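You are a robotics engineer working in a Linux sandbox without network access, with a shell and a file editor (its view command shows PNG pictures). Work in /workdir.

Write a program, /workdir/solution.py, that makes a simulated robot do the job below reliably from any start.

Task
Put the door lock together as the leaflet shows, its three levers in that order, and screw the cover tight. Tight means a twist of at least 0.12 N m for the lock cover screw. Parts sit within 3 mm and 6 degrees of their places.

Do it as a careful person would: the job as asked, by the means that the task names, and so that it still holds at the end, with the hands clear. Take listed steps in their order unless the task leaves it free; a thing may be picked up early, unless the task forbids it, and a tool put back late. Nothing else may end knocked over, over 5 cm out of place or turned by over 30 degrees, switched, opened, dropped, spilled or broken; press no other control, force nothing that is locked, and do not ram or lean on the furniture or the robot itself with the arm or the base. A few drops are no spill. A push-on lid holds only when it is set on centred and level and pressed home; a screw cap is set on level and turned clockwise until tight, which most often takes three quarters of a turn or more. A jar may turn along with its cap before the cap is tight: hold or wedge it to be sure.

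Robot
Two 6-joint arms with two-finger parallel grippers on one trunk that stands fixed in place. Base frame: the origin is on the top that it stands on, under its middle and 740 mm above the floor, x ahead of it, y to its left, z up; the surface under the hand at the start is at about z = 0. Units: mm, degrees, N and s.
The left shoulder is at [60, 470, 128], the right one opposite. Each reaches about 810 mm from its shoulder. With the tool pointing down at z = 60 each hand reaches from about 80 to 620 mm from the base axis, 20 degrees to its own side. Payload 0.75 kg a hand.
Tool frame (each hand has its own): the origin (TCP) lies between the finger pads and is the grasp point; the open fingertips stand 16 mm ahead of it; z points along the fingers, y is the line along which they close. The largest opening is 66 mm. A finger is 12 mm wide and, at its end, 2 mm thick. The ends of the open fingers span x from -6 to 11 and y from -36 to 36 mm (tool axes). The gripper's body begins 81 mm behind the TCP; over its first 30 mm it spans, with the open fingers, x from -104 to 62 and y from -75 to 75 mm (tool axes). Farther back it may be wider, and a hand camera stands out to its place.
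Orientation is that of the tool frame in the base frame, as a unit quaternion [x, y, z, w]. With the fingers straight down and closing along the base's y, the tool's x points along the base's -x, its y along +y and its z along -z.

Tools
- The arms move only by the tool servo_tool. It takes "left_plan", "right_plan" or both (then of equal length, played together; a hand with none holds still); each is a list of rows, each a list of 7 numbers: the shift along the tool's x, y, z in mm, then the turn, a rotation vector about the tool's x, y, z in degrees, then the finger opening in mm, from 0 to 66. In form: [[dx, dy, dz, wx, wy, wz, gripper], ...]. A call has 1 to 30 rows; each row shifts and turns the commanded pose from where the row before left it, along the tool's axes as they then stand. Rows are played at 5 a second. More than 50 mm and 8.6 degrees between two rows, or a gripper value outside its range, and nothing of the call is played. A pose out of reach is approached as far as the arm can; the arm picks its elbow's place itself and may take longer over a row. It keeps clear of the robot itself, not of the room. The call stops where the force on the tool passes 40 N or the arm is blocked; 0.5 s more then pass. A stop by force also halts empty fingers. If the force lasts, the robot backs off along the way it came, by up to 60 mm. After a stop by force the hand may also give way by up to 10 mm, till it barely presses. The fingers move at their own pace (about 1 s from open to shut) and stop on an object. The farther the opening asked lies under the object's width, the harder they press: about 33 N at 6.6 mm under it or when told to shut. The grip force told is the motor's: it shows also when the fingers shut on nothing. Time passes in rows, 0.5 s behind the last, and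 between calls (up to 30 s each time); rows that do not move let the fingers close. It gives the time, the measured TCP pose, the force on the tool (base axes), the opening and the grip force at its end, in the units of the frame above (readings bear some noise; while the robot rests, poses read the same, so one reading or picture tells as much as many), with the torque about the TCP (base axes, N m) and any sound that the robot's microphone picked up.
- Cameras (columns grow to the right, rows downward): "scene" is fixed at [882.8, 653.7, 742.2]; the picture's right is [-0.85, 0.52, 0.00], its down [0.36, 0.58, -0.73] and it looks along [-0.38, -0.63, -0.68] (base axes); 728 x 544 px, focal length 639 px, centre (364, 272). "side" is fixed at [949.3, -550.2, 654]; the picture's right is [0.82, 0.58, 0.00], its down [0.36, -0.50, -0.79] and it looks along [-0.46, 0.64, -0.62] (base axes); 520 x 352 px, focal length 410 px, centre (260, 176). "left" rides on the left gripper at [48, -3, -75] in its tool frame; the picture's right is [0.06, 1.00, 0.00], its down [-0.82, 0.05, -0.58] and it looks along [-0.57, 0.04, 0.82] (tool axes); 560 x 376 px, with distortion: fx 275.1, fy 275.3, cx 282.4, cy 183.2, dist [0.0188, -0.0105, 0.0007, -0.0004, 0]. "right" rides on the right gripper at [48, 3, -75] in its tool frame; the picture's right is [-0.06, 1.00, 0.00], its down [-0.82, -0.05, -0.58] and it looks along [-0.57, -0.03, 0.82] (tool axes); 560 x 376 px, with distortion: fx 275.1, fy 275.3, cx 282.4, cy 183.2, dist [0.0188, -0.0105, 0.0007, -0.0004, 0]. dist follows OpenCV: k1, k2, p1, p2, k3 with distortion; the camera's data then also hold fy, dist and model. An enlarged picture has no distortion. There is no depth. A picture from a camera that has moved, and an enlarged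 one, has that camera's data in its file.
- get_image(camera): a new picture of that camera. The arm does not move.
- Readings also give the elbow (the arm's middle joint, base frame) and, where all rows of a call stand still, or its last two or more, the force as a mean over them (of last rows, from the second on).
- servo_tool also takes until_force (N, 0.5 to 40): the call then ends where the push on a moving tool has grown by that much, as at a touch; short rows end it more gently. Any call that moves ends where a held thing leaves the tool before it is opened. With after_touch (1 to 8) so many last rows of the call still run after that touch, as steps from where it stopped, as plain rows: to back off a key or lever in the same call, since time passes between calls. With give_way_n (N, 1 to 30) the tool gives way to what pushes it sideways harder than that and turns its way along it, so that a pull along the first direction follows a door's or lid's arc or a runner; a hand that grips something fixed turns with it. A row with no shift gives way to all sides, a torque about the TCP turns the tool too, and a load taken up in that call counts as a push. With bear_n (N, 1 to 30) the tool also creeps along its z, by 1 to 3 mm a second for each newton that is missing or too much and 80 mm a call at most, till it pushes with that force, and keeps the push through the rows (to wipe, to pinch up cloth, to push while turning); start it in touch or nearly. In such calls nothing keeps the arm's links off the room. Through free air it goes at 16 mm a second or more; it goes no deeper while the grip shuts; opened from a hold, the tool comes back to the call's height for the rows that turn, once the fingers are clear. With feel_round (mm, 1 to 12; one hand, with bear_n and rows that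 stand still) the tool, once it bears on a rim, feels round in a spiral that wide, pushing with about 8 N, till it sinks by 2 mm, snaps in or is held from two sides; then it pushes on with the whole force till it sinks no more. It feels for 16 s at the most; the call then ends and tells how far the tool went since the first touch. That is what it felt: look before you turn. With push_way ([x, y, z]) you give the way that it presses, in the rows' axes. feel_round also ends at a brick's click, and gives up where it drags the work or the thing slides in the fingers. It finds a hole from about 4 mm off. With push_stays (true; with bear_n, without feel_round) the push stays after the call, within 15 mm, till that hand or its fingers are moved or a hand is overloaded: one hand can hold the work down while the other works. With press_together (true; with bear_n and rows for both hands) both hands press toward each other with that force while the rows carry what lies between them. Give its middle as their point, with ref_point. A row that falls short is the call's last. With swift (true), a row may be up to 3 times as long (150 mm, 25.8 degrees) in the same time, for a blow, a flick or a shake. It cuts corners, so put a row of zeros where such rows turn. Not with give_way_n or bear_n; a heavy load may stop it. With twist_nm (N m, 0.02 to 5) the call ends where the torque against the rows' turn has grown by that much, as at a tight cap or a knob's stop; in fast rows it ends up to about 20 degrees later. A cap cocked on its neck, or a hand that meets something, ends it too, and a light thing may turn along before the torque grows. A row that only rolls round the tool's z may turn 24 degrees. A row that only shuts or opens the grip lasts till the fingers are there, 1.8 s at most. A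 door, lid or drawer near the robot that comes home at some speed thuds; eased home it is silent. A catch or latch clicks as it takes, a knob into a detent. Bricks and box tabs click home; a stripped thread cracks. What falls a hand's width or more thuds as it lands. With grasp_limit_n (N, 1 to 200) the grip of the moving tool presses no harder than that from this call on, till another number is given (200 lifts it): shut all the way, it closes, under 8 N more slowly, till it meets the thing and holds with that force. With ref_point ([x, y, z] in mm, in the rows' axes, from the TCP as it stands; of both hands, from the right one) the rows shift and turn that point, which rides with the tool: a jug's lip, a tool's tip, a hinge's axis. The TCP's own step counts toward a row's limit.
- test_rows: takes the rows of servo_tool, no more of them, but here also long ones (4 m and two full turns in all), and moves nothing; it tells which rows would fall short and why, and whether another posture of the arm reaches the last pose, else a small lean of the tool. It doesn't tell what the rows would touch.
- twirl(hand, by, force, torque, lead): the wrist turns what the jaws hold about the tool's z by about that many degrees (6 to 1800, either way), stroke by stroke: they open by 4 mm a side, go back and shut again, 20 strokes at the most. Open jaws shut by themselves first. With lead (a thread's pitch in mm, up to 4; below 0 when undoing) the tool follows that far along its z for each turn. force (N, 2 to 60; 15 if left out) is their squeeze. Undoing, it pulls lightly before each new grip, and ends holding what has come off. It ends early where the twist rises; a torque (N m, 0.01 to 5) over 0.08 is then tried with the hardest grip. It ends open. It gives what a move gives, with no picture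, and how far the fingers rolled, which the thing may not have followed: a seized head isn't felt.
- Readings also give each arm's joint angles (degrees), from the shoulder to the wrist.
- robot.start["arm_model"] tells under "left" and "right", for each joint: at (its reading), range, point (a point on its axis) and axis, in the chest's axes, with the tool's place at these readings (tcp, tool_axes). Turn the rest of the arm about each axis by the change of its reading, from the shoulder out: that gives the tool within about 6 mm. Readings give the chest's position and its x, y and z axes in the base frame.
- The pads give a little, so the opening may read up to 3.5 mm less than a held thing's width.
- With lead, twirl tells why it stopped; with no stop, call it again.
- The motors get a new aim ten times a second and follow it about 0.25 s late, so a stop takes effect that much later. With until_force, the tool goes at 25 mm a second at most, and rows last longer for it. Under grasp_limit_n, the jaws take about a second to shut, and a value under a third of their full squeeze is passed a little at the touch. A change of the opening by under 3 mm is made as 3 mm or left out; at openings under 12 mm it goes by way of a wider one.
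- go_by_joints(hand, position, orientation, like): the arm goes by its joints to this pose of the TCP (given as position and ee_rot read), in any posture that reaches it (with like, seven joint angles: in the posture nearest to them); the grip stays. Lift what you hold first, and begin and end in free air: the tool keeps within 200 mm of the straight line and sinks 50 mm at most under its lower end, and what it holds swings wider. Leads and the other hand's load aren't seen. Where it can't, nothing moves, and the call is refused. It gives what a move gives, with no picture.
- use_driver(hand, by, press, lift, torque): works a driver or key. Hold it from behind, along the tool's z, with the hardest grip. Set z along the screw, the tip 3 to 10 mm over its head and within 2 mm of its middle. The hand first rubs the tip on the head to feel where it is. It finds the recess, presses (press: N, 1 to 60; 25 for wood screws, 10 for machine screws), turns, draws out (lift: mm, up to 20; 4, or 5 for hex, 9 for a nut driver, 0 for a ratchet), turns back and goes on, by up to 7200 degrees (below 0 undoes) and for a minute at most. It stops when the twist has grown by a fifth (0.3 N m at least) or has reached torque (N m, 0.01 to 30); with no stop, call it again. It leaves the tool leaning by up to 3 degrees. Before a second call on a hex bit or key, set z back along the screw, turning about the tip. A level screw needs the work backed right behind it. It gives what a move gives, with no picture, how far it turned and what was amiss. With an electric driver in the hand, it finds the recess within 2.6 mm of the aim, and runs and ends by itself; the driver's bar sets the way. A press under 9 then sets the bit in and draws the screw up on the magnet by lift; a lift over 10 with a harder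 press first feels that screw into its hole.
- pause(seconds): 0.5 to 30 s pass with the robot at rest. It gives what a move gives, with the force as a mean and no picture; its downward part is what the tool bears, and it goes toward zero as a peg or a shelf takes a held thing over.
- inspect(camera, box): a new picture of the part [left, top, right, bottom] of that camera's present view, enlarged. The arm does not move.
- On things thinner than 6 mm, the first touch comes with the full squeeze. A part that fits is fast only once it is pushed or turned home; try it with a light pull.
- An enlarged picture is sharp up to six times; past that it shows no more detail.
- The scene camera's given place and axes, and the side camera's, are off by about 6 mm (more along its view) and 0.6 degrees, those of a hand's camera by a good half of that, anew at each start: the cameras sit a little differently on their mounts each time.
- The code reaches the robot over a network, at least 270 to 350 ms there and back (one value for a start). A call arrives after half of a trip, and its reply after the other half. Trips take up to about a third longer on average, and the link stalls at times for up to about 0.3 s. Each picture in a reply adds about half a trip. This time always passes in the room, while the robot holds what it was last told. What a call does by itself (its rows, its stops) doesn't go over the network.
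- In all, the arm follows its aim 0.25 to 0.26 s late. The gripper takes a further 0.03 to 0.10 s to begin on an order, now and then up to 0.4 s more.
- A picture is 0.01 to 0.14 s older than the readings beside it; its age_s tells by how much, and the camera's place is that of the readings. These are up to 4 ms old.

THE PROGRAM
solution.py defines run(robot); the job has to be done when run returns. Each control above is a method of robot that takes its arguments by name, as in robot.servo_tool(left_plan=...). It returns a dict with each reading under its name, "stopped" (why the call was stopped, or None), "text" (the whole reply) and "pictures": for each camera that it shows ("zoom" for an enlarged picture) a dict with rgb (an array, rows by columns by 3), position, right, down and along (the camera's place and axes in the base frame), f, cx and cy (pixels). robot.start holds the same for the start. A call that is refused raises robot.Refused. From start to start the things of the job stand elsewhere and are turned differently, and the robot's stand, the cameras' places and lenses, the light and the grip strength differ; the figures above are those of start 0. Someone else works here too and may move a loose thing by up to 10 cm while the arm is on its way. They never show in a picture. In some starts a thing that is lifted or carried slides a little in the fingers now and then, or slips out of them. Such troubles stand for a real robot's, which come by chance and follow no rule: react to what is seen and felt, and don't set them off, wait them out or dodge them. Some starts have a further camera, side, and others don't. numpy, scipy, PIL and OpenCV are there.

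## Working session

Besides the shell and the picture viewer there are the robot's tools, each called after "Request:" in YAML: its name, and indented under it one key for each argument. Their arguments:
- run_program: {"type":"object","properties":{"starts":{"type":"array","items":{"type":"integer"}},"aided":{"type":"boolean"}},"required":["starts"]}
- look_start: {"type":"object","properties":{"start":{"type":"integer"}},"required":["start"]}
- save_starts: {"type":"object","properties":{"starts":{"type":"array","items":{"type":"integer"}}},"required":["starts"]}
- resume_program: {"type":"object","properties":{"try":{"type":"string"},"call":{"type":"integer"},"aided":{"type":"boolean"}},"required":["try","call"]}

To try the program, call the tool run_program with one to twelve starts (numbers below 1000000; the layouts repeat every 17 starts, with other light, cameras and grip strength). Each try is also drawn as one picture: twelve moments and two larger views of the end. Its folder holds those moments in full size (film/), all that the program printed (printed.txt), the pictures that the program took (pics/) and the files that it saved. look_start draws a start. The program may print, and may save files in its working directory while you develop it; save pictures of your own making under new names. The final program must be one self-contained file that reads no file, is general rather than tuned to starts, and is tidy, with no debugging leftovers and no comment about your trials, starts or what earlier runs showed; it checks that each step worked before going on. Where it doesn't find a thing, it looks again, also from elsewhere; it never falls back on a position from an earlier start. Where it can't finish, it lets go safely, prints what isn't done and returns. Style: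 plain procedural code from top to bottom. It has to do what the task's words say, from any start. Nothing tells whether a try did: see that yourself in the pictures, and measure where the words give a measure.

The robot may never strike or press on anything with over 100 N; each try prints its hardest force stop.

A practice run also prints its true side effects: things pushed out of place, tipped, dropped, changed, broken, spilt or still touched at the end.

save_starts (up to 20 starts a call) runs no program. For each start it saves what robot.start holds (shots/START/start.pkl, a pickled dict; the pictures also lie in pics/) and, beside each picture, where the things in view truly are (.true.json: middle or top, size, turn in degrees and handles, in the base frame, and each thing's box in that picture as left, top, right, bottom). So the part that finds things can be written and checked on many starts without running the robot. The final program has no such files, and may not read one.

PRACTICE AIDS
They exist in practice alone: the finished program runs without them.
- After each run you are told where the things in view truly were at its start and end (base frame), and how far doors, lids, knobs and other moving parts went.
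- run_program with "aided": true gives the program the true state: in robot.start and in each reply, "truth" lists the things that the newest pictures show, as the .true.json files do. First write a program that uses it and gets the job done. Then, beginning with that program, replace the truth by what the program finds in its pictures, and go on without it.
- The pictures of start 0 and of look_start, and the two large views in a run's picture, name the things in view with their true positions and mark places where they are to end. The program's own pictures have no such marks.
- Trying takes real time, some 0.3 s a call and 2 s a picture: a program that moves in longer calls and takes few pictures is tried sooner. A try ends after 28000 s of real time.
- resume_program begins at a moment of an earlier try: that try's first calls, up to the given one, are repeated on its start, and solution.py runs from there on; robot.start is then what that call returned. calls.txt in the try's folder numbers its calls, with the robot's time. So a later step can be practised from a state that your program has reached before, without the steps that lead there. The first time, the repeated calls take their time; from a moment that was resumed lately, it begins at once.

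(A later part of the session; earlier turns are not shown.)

```bash
cd /workdir && cat src/20_solids.py src/30_models.py src/50_belief.py src/70_look.py
```

```text
# ---------------------------------------------------------------- shapes as convex solids and their edges


def prism(outline, z0, z1):
    return np.array([(x, y, z) for z in (z0, z1) for x, y in outline], float)


def box(x0, x1, y0, y1, z0, z1):
    return prism([(x0, y0), (x1, y0), (x1, y1), (x0, y1)], z0, z1)


def circle(x, y, r, n=24):
    return [(x + r * np.cos(a), y + r * np.sin(a)) for a in np.arange(n) * 2 * np.pi / n]


def lathe(x, y, *rings, n=24):
    """A convex round body from (radius, height) pairs."""
    return np.array([(*p, z) for r, z in rings for p in circle(x, y, r, n)])


def rod(x, y, r, z0, z1):
    return lathe(x, y, (r, z0), (r, z1))


def rim(outline, z, facing=1):
    """The outline of a hole or mark on a level face."""
    return np.array([(x, y, z) for x, y in outline], float), UP * facing


def planes_of(points):
    equations = ConvexHull(points).equations
    return equations[np.unique(equations.round(4), axis=0, return_index=True)[1]]


def depth_in(solids, points):
    """How deep each point lies in the union of the solids; below zero outside."""
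    return np.max([-(points @ s[:, :3].T + s[:, 3]).max(-1) for s in solids], axis=0)


def shape(bodies, rims=(), spacing=1.5):
    """Solids, and samples along every edge that can show in a picture."""
    corners = np.vstack(list(bodies) + [points for points, _ in rims])
    lines, base = [], 0
    for body in bodies:
        hull = ConvexHull(body)
        for i, neighbours in enumerate(hull.neighbors):
            for k, j in enumerate(neighbours):
                a, b = hull.equations[i, :3], hull.equations[j, :3]
                if i < j and a @ b < 0.9998:
                    lines.append((*(np.delete(hull.simplices[i], k) + base), a, b, True))
        base += len(body)
    for points, facing in rims:
        lines += [(base + i, base + (i + 1) % len(points), facing, facing, False) for i in range(len(points))]
        base += len(points)
    samples = []
    for i, j, a, b, solid in lines:
        n = max(1, round(norm(corners[j] - corners[i]) / spacing))
        samples += [(i, j, (k + 0.5) / n, a, b, solid) for k in range(n)]
    i, j, part, a, b, solid = (np.array(column) for column in zip(*samples))
    along = corners[j] - corners[i]
    points = corners[i] + along * part[:, None]
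    weight = norm(along, axis=1) / np.maximum(1, np.round(norm(along, axis=1) / spacing))
    solids = [planes_of(body) for body in bodies]
    around = np.radians(np.arange(16) * 22.5 + 11)[:, None, None]
    probes = points + 0.1 * (np.cos(around) * a + np.sin(around) * np.cross(unit(along), a))
    filled = (depth_in(solids, probes) > 0).sum(0)
    smooth = solid & ((a * b).sum(1) > 0.85)
    keep = ~solid | (smooth & (filled <= 8)) | (~smooth & (filled != 8) & (filled < 15))
    edges = dict(points=points, along=unit(along), a=a, b=b, smooth=smooth, weight=weight, i=i, j=j, part=part)
    balls = [(body.mean(0), norm(body - body.mean(0), axis=1).max()) for body in bodies]
    return dict({key: value[keep] for key, value in edges.items()}, solids=solids, balls=balls, corners=corners,
                bodies=bodies, boxes=[(body.min(0), body.max(0)) for body in bodies], skin=np.vstack([points[keep], corners]))


def apart(one, one_pose, two, two_pose, far=30.0):
    """The gap between two placed models, below zero where they overlap, and no more than far."""
    relative = inv(one_pose) @ two_pose
    for model, other, T in ((one, two, relative), (two, one, inv(relative))):
        points = apply(T, other["skin"])
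        low, high = model["corners"].min(0), model["corners"].max(0)
        points = points[((points > low - max(far, 0)) & (points < high + max(far, 0))).all(1)]
        for planes, (low, high) in zip(model["solids"], model["boxes"]) if len(points) else ():
            close = points[((points > low - max(far, 0)) & (points < high + max(far, 0))).all(1)]
            if len(close):
                far = min(far, (close @ planes[:, :3].T + planes[:, 3]).max(1).min())
    return far


def hidden(model, points, eye, grown=-0.06):
    """Which points the model hides from the eye; all in the model's frame."""
    rays = eye - points
    lengths = np.maximum((rays * rays).sum(1), 1e-9)
    out = np.zeros(len(points), bool)
    for planes, (middle, radius) in zip(model["solids"], model["balls"]):
        t = np.clip(((middle - points) * rays).sum(1) / lengths, 0, 1)
        close = np.flatnonzero(~out & (norm(points + t[:, None] * rays - middle, axis=1) < radius + max(grown, 0)))
        if len(close):
            rate = rays[close] @ planes[:, :3].T
            rate[np.abs(rate) < 1e-9] = 1e-9
            t = (grown - points[close] @ planes[:, :3].T - planes[:, 3]) / rate
            out[close] = np.where(rate < 0, t, 0).max(1).clip(0) < np.where(rate > 0, t, 1).min(1).clip(None, 1)
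    return out

# ---------------------------------------------------------------- the things of the job

FLOOR, WALL, PITCH = 28.0, 43.6, 3.44
SCREW_HOLES = [(-32, 2), (54, -12)]
PINS = [(-52, 2), (20, -26)]
BODY = box(-108, 59, -75, 75, -160, -97)


def mirrored(half):
    return half + [(x, -y) for x, y in half[::-1]]


def oblong(x0, x1, y0, y1):
    return [(x0, y0), (x1, y0), (x1, y1), (x0, y1)]


def case_shape():
    bodies = [box(-95, 95, -70, 70, 3.9, 23.5), box(-73, 73, -47, 47, 23.5, FLOOR), rod(2, 2, 10.5, FLOOR, 32.6),
              lathe(5.5, 15.5, (1.55, FLOOR), (1.55, 36.3), (0.95, 37.8)), box(52.1, 56.1, 20, 34, FLOOR, 40.3)]
    bodies += [box(*plan, FLOOR, WALL) for plan in ((-73, 73, -47, -44), (-73, 73, 44, 47), (70, 73, -47, 47),
                                                    (-73, -70, 35.9, 47), (-73, -70, -14.2, 18.2), (-73, -70, -47, -37.9))]
    bodies += [box(8, 15.2, y, y + 3, FLOOR, 32.5) for y in (19.5, 31.5)]
    bodies += [box(30, 46, y, y + 2, FLOOR, 33.5) for y in (19.3, 32.9)]
    bodies += [rod(x, y, 5.7, FLOOR, 43.8) for x, y in SCREW_HOLES]
    bodies += [lathe(x, y, (2.45, FLOOR), (2.45, 47.6), (1.3, 50)) for x, y in PINS]
    return shape(bodies, [rim(circle(x, y, 2.1), 43.8) for x, y in SCREW_HOLES] + [rim(circle(2, 2, 7.3), 32.6)])


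def latch_shape():
    head = np.array([(x, y, z) for y in (-8, 8) for x, z in ((-54, 0), (-26, 0), (-26, 12.2), (-42.8, 12.2), (-54, 2.1))])
    return shape([head, box(-27, 49, -4.05, 4.05, 0, 9.3), box(48, 54, -18, 5, 0, 9)], spacing=1)


def bolt_shape():
    return shape([box(-58, -30.5, -10.9, 10.9, 0, 12.5), box(-31.5, 58, -11.05, 11.05, 0, 3),
                  lathe(4.1, 0, (1.8, 1), (1.8, 12.8), (0.95, 15))], [rim(oblong(30, 49, -2.9, 2.9), 3)], spacing=1)


def lever_shape(gate):
    nose = [(25 + 8.1 * np.cos(a), 8.1 * np.sin(a)) for a in np.radians([90, 60, 30, 1])]
    outline = mirrored([(-33, 6.4), (-31.9, 9), (-29.3, 10.1), (5.1, 10.1)] + nose)
    sides = [[(-20.15, 4.35 * s), (-13.85, 4.35 * s), (-13.85, gate + 2 * s), (-4.15, gate + 2 * s), (-4.15, 4.35 * s),
              (2.15, 4.35 * s)][::s] for s in (1, -1)]
    marks = [rim(mark, z, facing) for mark in (sides[0] + sides[1], circle(25, 0, 2.85)) for z, facing in ((3, 1), (0, -1))]
    return shape([prism(outline, 0, 3)], marks, spacing=1)


def follower_shape():
    arms = mirrored([(16, 1.5), (15.2, 2.1), (6, 4.2), (-6, 4.2), (-15.2, 2.1), (-16, 1.5)])
    square = oblong(-3.85, 3.85, -3.85, 3.85)
    return shape([rod(0, 0, 8.05, 5.1, 15.2), rod(0, 0, 7.05, 0, 6), prism(arms, 5.4, 10.25)],
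                 [rim(square, 15.2), rim(square, 0, -1)], spacing=0.7)


def spring_shape(turns=8, radius=4.25, wire=0.65):
    """A cylinder as an obstacle, and the outline of the coiled wire as edges."""
    model = shape([apply(ry(90), rod(0, 0, 5, -14, 14))])
    part = np.linspace(-0.5, 0.5, int(turns * 24))
    phase = 2 * np.pi * turns * part
    out = np.column_stack([0 * phase, np.cos(phase), np.sin(phase)])
    line = out * radius + np.outer(part, (turns * PITCH, 0, 0))
    along = unit(np.gradient(line, axis=0))
    around = [np.concatenate([np.cos(a) * out + np.sin(a) * np.cross(along, out) for a in np.radians(np.arange(12) * 30 + k)])
              for k in (0, -15, 15)]
    count = len(around[0])
    return dict(model, points=np.tile(line, (12, 1)) + wire * around[0], along=np.tile(along, (12, 1)), a=around[1],
                b=around[2], smooth=np.ones(count, bool), weight=np.full(count, 1.1), balls=[], run=np.tile(line[:, 0], 12),
                clarity=0.72)


def cover_shape():
    outline = [(x * a, y * b) for x, y in ((73, 44.1), (72.1, 46.2), (70.1, 47.1)) for a in (1, -1) for b in (1, -1)]
    holes = [rim(circle(x, y, 2.83), 2.4) for x, y in SCREW_HOLES + PINS]
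    model = shape([prism(outline, 0, 2.4), rod(2, 2, 11.1, 1, 14)], holes + [rim(circle(2, 2, 5.95), 14)])
    return dict(model, weight=model["weight"] * np.where(model["i"] < len(np.vstack(model["bodies"])), 1, 2.5))


def screw_shape():
    return shape([lathe(0, 0, (4.5, 9.9), (4.5, 13), (3.5, 14)), lathe(0, 0, (1.5, 0), (2.3, 1.15), (2.3, 10.4))],
                 [rim(circle(0, 0, 2.95), 14)], spacing=0.5)


def oval(r):
    around = np.array(circle(0, 0, 1, 28))
    return np.sign(around) * np.abs(around) ** 0.75 * (r, 0.935 * r)


def driver_shape():
    grip = [(13.3, 54.7), (16.6, 64.6), (17.2, 76), (17.2, 88), (15.7, 91), (12, 93.3), (6, 94.6), (1, 95)]
    bodies = [np.array([(x, y, z) for r, z in rings for x, y in oval(r)])
              for rings in (grip, [(12.8, 43.7), (14.1, 45.2), (13.3, 54.7)])]
    return shape(bodies + [lathe(0, 0, (0.6, 0), (3, 5), (3, 45))], [rim(oval(17.3), 87.5)], spacing=1)


def board_shape(bodies, rims):
    """Both boards have one outline, so what stands on them counts for more."""
    model = shape([box(-105, 105, -135, 135, 0, 9)] + bodies, rims, spacing=2)
    return dict(model, weight=model["weight"] * np.where(model["i"] < 8, 0.6, 1.6))


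def parts_board_shape():
    bodies = [rod(55, -30, 12, 1, 13.5)] + [box(-66, -40, y - 3, y + 3, 1, 17) for y in (-15, -60, -105)]
    bodies += [box(x - 4, x + 4, 33.3, 46.7, 1, 17) for x in (-45, 45)]
    bodies += [box(45, 65, y, y + 7, 1, 11) for y in (-107, -90)]
    return board_shape(bodies, [rim(circle(55, -30, 7.5), 13.5)])


def tool_board_shape():
    bodies = [box(-85, 5, 60, 90, 1, 25), box(35, 85, 50, 100, 1, 45)]
    bodies += [box(x - 4, x + 4, -95, -25, 1, 17) for x in (-50, 50)]
    return board_shape(bodies, [rim(circle(x, 75, 2.8), 25) for x in (-65, -15)])


def leaflet_shape():
    """A stand whose sloping front is all that shows plainly; its ends tell where it is along the bench."""
    model = shape([np.array([(x, y, z) for x in (-210, 210) for y, z in ((-96, 0), (96, 0), (53.5, 265))], float)], spacing=4)
    front = (model["a"][:, 1] < -0.5) | (model["b"][:, 1] < -0.5)
    return dict(model, weight=model["weight"] * np.where(front, 3 - 2 * np.abs(model["along"][:, 0]), 0.01))


@functools.cache
def fingers(width):
    """Both fingers in the frame between their tips."""
    w = width / 2
    finger = np.array([(x, w + y, 0) for x in (-5, 5) for y in (0, 1.62)]
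                      + [(x, w + y, -46) for x in (-21.5, 14) for y in (4.62, 22.6)])
    model = shape([finger, finger * (1, -1, 1)], spacing=0.6)
    low = model["points"][:, 2] > -41
    model.update({key: model[key][low] for key in ("points", "along", "a", "b", "smooth", "weight")})
    return model


@functools.cache
def gripper(width):
    """The fingers, their roots, the body behind them and its camera."""
    w = width / 2
    root = np.array([(x, w + y, -46) for x in (-21.5, 14) for y in (4.62, 22.6)]
                    + [(x, w + y, -97) for x in (-42, 26) for y in (4, 42)])
    return shape(fingers(width)["bodies"] + [root, root * (1, -1, 1), BODY, box(34, 62, -22, 22, -100, -82)], spacing=2.5)


FURNITURE = ["case", "parts board", "tool board", "leaflet"]
LEVERS = ["brass lever", "blued lever", "copper lever"]
SCREWS = ["first screw", "second screw"]
MODELS = {"case": case_shape(), "latch": latch_shape(), "follower": follower_shape(), "spring": spring_shape(),
          "dead bolt": bolt_shape(), "cover": cover_shape(), "driver": driver_shape(), "leaflet": leaflet_shape(),
          "parts board": parts_board_shape(), "tool board": tool_board_shape(),
          **dict(zip(LEVERS, map(lever_shape, (0, 2.2, -2.2)))), **dict.fromkeys(SCREWS, screw_shape())}
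LONG_COIL = spring_shape(13)
MIDDLES = {name: (model["corners"].min(0) + model["corners"].max(0)) / 2 for name, model in MODELS.items()}
SIZES = {name: norm(model["corners"] - MIDDLES[name], axis=1).max() for name, model in MODELS.items()}


def dots(xs, ys, z):
    return np.array([(x, y, z) for x in np.atleast_1d(xs) for y in np.atleast_1d(ys)], float)


def fence(x, y, z):
    return np.vstack([dots(np.linspace(-x, x, 5), (-y, y), z), dots((-x, x), np.linspace(-y, y, 5)[1:-1], z)])


BOARD_PAINT = [("wood", np.vstack([fence(96, 126, 9), fence(50, 65, 9)])), ("grey", fence(117, 147, 0))]
PAINT = {
    "case": [("wood", fence(86, 61, 23.5)), ("grey", fence(58, 34, FLOOR))],
    "parts board": BOARD_PAINT, "tool board": BOARD_PAINT,
    "leaflet": [("grey", dots(np.linspace(-190, 190, 5), -110, 0))],
    "driver": [("brass", dots((-8, 8), (-8, 8), 93)), ("grey", dots((-4, 4), (-4, 4), 60))],
    "cover": [("brass", dots((-4, 8), (-4, 8), 14)), ("grey", fence(64, 38, 2.4))],
    "latch": [("brass", dots(np.arange(-45, 52, 8), 0, 6)), ("not brass", dots((-15, 10, 35), (-16, 16), 5))],
    "dead bolt": [("brass", dots((-52, -37), (-6, 0, 6), 8)), ("grey", dots((-14, -4, 14, 24, 54), (-6, 6), 3))],
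    "follower": [("brass", np.vstack([dots((-11, -5, 5, 11), 0, 8), dots(0, (-5, 5), 8)])), ("not brass", fence(21, 19, 8))],
    "spring": [("steel", dots((-10, -5, 0, 5, 10), 0, 0))],
    **dict.fromkeys(SCREWS, [("steel", np.vstack([dots(0, 0, z) for z in (1, 3, 5, 7, 9)] + [dots((-2, 2), (-2, 2), 12)]))]),
    **{name: [(colour, np.vstack([dots((-28, -24, 7, 12, 17), (-4, 4), 3), dots((-15, -5), (-7, 7), 3)])),
              ("not " + colour, dots((-20, 0, 20), (-17, 17), 3))] for name, colour in zip(LEVERS, ("brass", "blue", "copper"))}}


def tilts(rolls, pitches=(0,)):
    return [ry(pitch) @ rx(roll) for roll in rolls for pitch in pitches]


# The ways a thing may lie, the likeliest first, and the turn about the upright after which it looks the same.
ATTITUDES = {
    "latch": (tilts([0]), tilts(range(0, 360, 45), (-12, 0, 12))),
    "dead bolt": (tilts([0]), tilts((0, 22, -22, 45, -45, 90, -90, 180), (-12, 0, 12))),
    "follower": (tilts([0, 180]), tilts(range(0, 360, 30), (0, 25, 50, 80))),
    "spring": (tilts(range(0, 360, 90)), tilts(range(0, 360, 90), (20, 45, 90))),
    "cover": (tilts([0]), tilts((-9, 0, 9), (-9, 0, 9))),
    **dict.fromkeys(SCREWS, (tilts([76, 180]), tilts((0, 30, 55, 100, 125, 150)))),
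    **dict.fromkeys(LEVERS, (tilts([0]), tilts(range(0, 360, 45), (-14, 0, 14)))),
    **dict.fromkeys(FURNITURE + ["driver"], (tilts([0]),))}
# ---------------------------------------------------------------- the arms' geometry

HANDS = ("left", "right")
TIP = shift(3.5, 0, 16)
LIMITS = np.array([[-170, -100, 5, -170, -100, -172], [170, 66, 174, 170, 122, 172]])
UPPER, FORE, WRIST = (60, 0, 300), 300, 199.7

now = {}          # the robot, its last reading and the covariance of all that is believed
state = {}        # believed poses of things and cameras, and the arms' joint errors
slots = {}        # where each entry of state sits in the covariance
carrier = {}      # the hand or thing that a thing rides on; its pose is then in that frame
shoulder, joints, opening = {}, {}, {}
command, bias, doubt = {}, {}, {}    # per joint: its present aim, the middle of its dead band and that middle's variance


class Trouble(Exception):
    """A step did not go as it should."""


def links(hand, q):
    """Frames of the elbow, the wrist and the point between the fingertips."""
    elbow = shoulder[hand] @ rz(q[0]) @ ry(q[1]) @ shift(*UPPER) @ ry(q[2])
    wrist = elbow @ shift(0, 0, FORE) @ rz(q[3]) @ ry(q[4])
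    return elbow, wrist, wrist @ shift(0, 0, WRIST) @ rz(q[5]) @ TIP


def solve(hand, T):
    """The joint angles, elbow up, that put the fingertips at T, or at each pose of a stack; nan beyond reach."""
    T = inv(shoulder[hand]) @ T @ inv(TIP)
    x, y, z = np.moveaxis(T[..., :3, 3] - WRIST * T[..., :3, 2], -1, 0)
    upper, span, crook = norm(UPPER), np.sqrt(x * x + y * y + z * z), np.arctan2(UPPER[0], UPPER[2])
    span = np.where((span > 60) & (span < upper + FORE), span, np.nan)
    pitch = np.arctan2(np.hypot(x, y), z) - np.arccos((upper ** 2 + span ** 2 - FORE ** 2) / (2 * upper * span))
    bend, yaw = np.arccos((span ** 2 - upper ** 2 - FORE ** 2) / (2 * upper * FORE)), np.arctan2(y, x)
    c, s, u, v = np.cos(pitch + bend), np.sin(pitch + bend), np.cos(yaw), np.sin(yaw)
    M = np.moveaxis(np.array([[c * u, c * v, -s], [-v, u, 0 * u], [s * u, s * v, c]]), (0, 1), (-2, -1)) @ T[..., :3, :3]
    return np.degrees(np.stack([yaw, pitch - crook, bend + crook, np.arctan2(M[..., 1, 2], M[..., 0, 2]),
                                np.arccos(M[..., 2, 2].clip(-1, 1)), np.arctan2(M[..., 2, 1], -M[..., 2, 0])], -1))


def sag(q):
    """How far each joint's command lies from where gravity lets it rest."""
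    upper, fore = np.sin(np.radians(q[1] + 11)), np.sin(np.radians(q[1] + q[2]))
    tool = np.sin(np.radians(q[1] + q[2] + q[4] * np.cos(np.radians(q[3]))))
    return np.array([0, -1.45 * upper - 0.45 * fore - 0.4 * tool, -0.55 * fore - 0.4 * tool, 0, -0.4 * tool, 0])


def joint_errors(hand, q, s=state):
    steady, flex, passing = s[hand].reshape(3, 6)
    return steady + flex * sag(q) + passing


def tip(hand, s=state):
    return links(hand, joints[hand] + joint_errors(hand, joints[hand], s))[2]


def readings_for(hand, T):
    """What the joints have to read for the fingertips to be truly at T."""
    q = solve(hand, T)
    if np.isnan(q).any():
        raise Trouble("the %s hand cannot reach that far" % hand)
    return q - joint_errors(hand, q - joint_errors(hand, q))

# ---------------------------------------------------------------- one Kalman filter over arms, cameras and things


def place(name, s=state):
    """The pose of a hand, camera or thing in the base frame."""
    if name is None:
        return np.eye(4)
    return tip(name, s) if name in HANDS else place(carrier.get(name), s) @ s[name]


def chain(name):
    return [] if name is None else [name] + chain(carrier.get(name))


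def believe(name, value, spread, on=None):
    """Start afresh on one entry; spread is a list of standard deviations or a covariance."""
    spread = np.asarray(spread, float)
    if name not in slots:
        slots[name] = len(now["cov"]) + np.arange(len(spread))
        now["cov"] = np.pad(now["cov"], (0, len(spread)))
    now["cov"][slots[name]] = now["cov"][:, slots[name]] = 0
    state[name], carrier[name] = value, on
    loosen(name, spread)


def loosen(name, spread):
    spread = np.asarray(spread, float)
    now["cov"][np.ix_(slots[name], slots[name])] += spread if spread.ndim == 2 else np.diag(spread ** 2)


def forget(name):
    state.pop(name, None)
    carrier.pop(name, None)


def stepped(value, step):
    return nudged(value, step) if value.ndim == 2 else value + step


def slopes(function, names, s=state):
    """How the pose function(s) moves with every believed number."""
    H, base = np.zeros((6, len(now["cov"]))), function(s)
    for name in set(names):
        for column, step in zip(slots[name], 0.01 * np.eye(len(slots[name]))):
            H[:, column] = gap(base, function({**s, name: stepped(s[name], step)})) * 100
    return H


def spread_of(name, within=None):
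    """The covariance of a pose relative to another frame, in the base axes."""
    outer = place(within)
    H = slopes(lambda s: outer @ inv(place(within, s)) @ place(name, s), chain(name) + chain(within))
    return H @ now["cov"] @ H.T


def hand_over(name, to):
    """Let a thing ride on another frame from now on."""
    def relative(s):
        return inv(place(to, s)) @ place(name, s)
    H = slopes(relative, chain(name) + chain(to))
    rows = H @ now["cov"]
    now["cov"][slots[name]], now["cov"][:, slots[name]] = rows, rows.T
    now["cov"][np.ix_(slots[name], slots[name])] = rows @ H.T
    state[name], carrier[name] = relative(state), to


def learn(function, names, measured, info):
    """Take in that the pose function(state) was measured, with this information matrix."""
    cov, start = now["cov"], dict(state)
    change = np.zeros(len(cov))
    for _ in range(3):
        H = slopes(function, names)
        gain = cov @ H.T @ np.linalg.solve(np.eye(6) + info @ H @ cov @ H.T, info)
        last, change = change, gain @ (gap(function(state), measured) + H @ change)
        state.update({name: stepped(value, change[slots[name]]) for name, value in start.items()})
        if np.abs(change - last).max() < 1:
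            break
    cov = cov - gain @ H @ cov
    now["cov"] = (cov + cov.T) / 2
# ---------------------------------------------------------------- looking


def width_of(hand):
    return round(max(now["reading"][hand + "_gripper_width"], 0) * 2) / 2


def lens(camera):
    """The camera's whole view, as believed, without a picture."""
    return dict(now["lenses"][camera], pose=place(camera + " camera"))


def zoom(camera, points, margin=0.0):
    """An enlarged picture that holds these points and margin mm around them."""
    whole, points = lens(camera), np.reshape(points, (-1, 3))
    pixels = project(whole, points).clip(0, whole["size"])
    border = margin * whole["f"] / norm(points.mean(0) - whole["pose"][:3, 3])
    half = np.clip(((np.ptp(pixels, axis=0) + 2 * border) / whole["size"]).max(), 1 / 6, 1) * whole["size"] / 2
    middle = np.clip((pixels.min(0) + pixels.max(0)) / 2, half, whole["size"] - half)
    corners = [int(v) for v in np.r_[middle - half, middle + half].round()]
    view = view_of(now["robot"].inspect(camera=camera, box=corners)["pictures"]["zoom"])
    view["camera"] = camera
    view["tone"] -= now["cast"][camera]
    return refresh(view)


def refresh(view):
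    """Bring the view's pose, and the hands that may cover it, up to what is now believed."""
    view["pose"] = place(view["camera"] + " camera")
    view["blinds"] = [(gripper(width_of(hand)), inv(view["pose"]) @ tip(hand)) for hand in HANDS if hand != view["camera"]]
    if view["camera"] in HANDS:
        view["blinds"] += [(gripper_in_view(width_of(view["camera"])), inv(state[view["camera"] + " camera"]))]
    return view


@functools.cache
def gripper_in_view(width):
    return dict(gripper(width), **{key: gripper(width)[key][:4] for key in ("bodies", "solids", "balls")})


def corners_of(name, T=None):
    return apply(place(name) if T is None else T, MODELS[name]["corners"])


def radius_of(name):
    return norm(MODELS[name]["corners"], axis=1).max()


def things():
    return [name for name in MODELS if name in state]


def neighbours(name, T=None):
    """The other things close enough to hide some of this one, were it at T with all that rides on it."""
    T = place(name) if T is None else T
    poses = {other: T @ state[other] if carrier[other] == name else place(other)
             for other in things() if other not in (name, "leaflet")}
    return [(MODELS[other], pose) for other, pose in poses.items()
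            if norm(pose[:2, 3] - T[:2, 3]) < radius_of(name) + radius_of(other) + 30]


def accept(name, view, T, info):
    """Enter the pose at which a view shows a thing; one that is far from the belief has been moved."""
    camera, eye = view["camera"] + " camera", view["pose"]
    depth = np.r_[T[:3, 3] - eye[:3, 3], 0, 0, 0] * (0.005 + 50 / SIZES[name] ** 3)
    flaws = (np.outer(depth, depth) + inv(stiffness(0.06, max(0.15, 10 / SIZES[name])))) * (400 if name == "leaflet" else 1)
    info, step = np.linalg.solve(np.eye(6) + info @ flaws, info), gap(place(name), T)
    surprise = step @ np.linalg.solve(np.eye(6) + info @ spread_of(name, camera), info @ step)
    if surprise > 30:
        loosen(name, adrift(name, norm(step[:3]) + 0.3, norm(step[3:]) + 0.3))
    learn(lambda s: eye @ inv(place(camera, s)) @ place(name, s), chain(name) + chain(camera), T, info)
    refresh(view)
    return surprise


def match(name, view, T, cov, others):
    """The best fit of a thing whose pose is known to this covariance: support, edge length, pose and information."""
    model, radius = MODELS[name], radius_of(name)
    prior = inv(4 * cov + inv(stiffness(0.5, 0.5)))
    sight = unit(T[:3, 3] - view["pose"][:3, 3])
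    across, turning = np.trace(cov[:3, :3]) - sight @ cov[:3, :3] @ sight, np.sqrt(np.trace(cov[3:, 3:]))
    doubt = 2.5 * np.hypot(np.sqrt(max(across, 0)), np.radians(turning) * radius / 2)
    grain = float(np.clip(radius / 50, 0.35, 1.5))
    starts = [(T, float(np.clip(doubt / 2, grain / 2, 2 * grain)))]
    starts += [(T, grain / 2)] if doubt > 3 * grain else []
    if doubt > 3 * grain:
        middle, stride = apply(T, model["points"].mean(0)), np.degrees(2.5 * grain / radius)
        count = int(min(2.5 * np.sqrt(cov[5, 5]), 24) / stride + 0.5)
        reach = min(doubt, 45)
        poses = [nudged(T, np.r_[0, 0, 0, 0, 0, k * stride]) for k in range(-count, count + 1)]
        flat = flatten(view, middle, 1.3 * radius + reach, grain)
        starts += [(pose, 2 * grain) for _, pose in sweep(flat, name, poses, reach, keep=3)]
    fits = [fit_thing(name, pose, view, prior, spread, others, T) for pose, spread in starts]
    return max(fits, key=lambda item: item[0] + 0.02 * (item is fits[0]))


def observe(name, view, least=0.5, astray=np.zeros(6)):
    """Bring a thing's pose up to date from a view, allowing for it to be astray. Tells whether the view shows it."""
    cov = spread_of(name, view["camera"] + " camera") + np.diag(np.square(astray))
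    share, length, T, info = match(name, view, place(name), cov, neighbours(name))
    if share < least or length < min(120, 9 * SIZES[name]):
        return False
    accept(name, view, T, info)
    return True


def look_at(camera, name, least=0.5, astray=np.zeros(6)):
    margin = 4 + 2.5 * np.sqrt(np.trace(spread_of(name, camera + " camera")[:3, :3]) + astray[0] ** 2)
    return observe(name, zoom(camera, corners_of(name), min(margin, 50)), least, astray)


def adrift(name, mm, degrees):
    """How far a thing may be astray; furniture stays level."""
    return np.repeat([mm, degrees], 3) * ((1, 1, 0, 0, 0, 1) if name in FURNITURE else 1)


def calibrate_fingers(hand):
    """Find where the hand's camera sits relative to its fingertips."""
    camera = hand + " camera"
    for width in (66, 30):
        set_fingers(hand, width, 5)
        model = fingers(width_of(hand))
        view = zoom(hand, apply(tip(hand), [(0, y, -8) for y in (-width / 2, width / 2)]), 19)
        view.update(pose=state[camera], blinds=[])
        grid = itertools.product((-8, -4, 0, 4, 8), (-4, 0, 4), (-4, 4)) if width == 66 else [(0, 0, 0)]
        fits = [fit(model, shift(*start), view, stiffness(6, 0.5), 2 if width == 66 else 0.7, anchor=np.eye(4))
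                for start in grid]
        T, info = max(fits, key=lambda item: support(model, item[0], view, slack=2)[0])
        if support(model, T, view)[0] > 0.4:
            learn(lambda s: view["pose"] @ inv(s[camera]), [camera], T, info)
    set_fingers(hand, 66)
```

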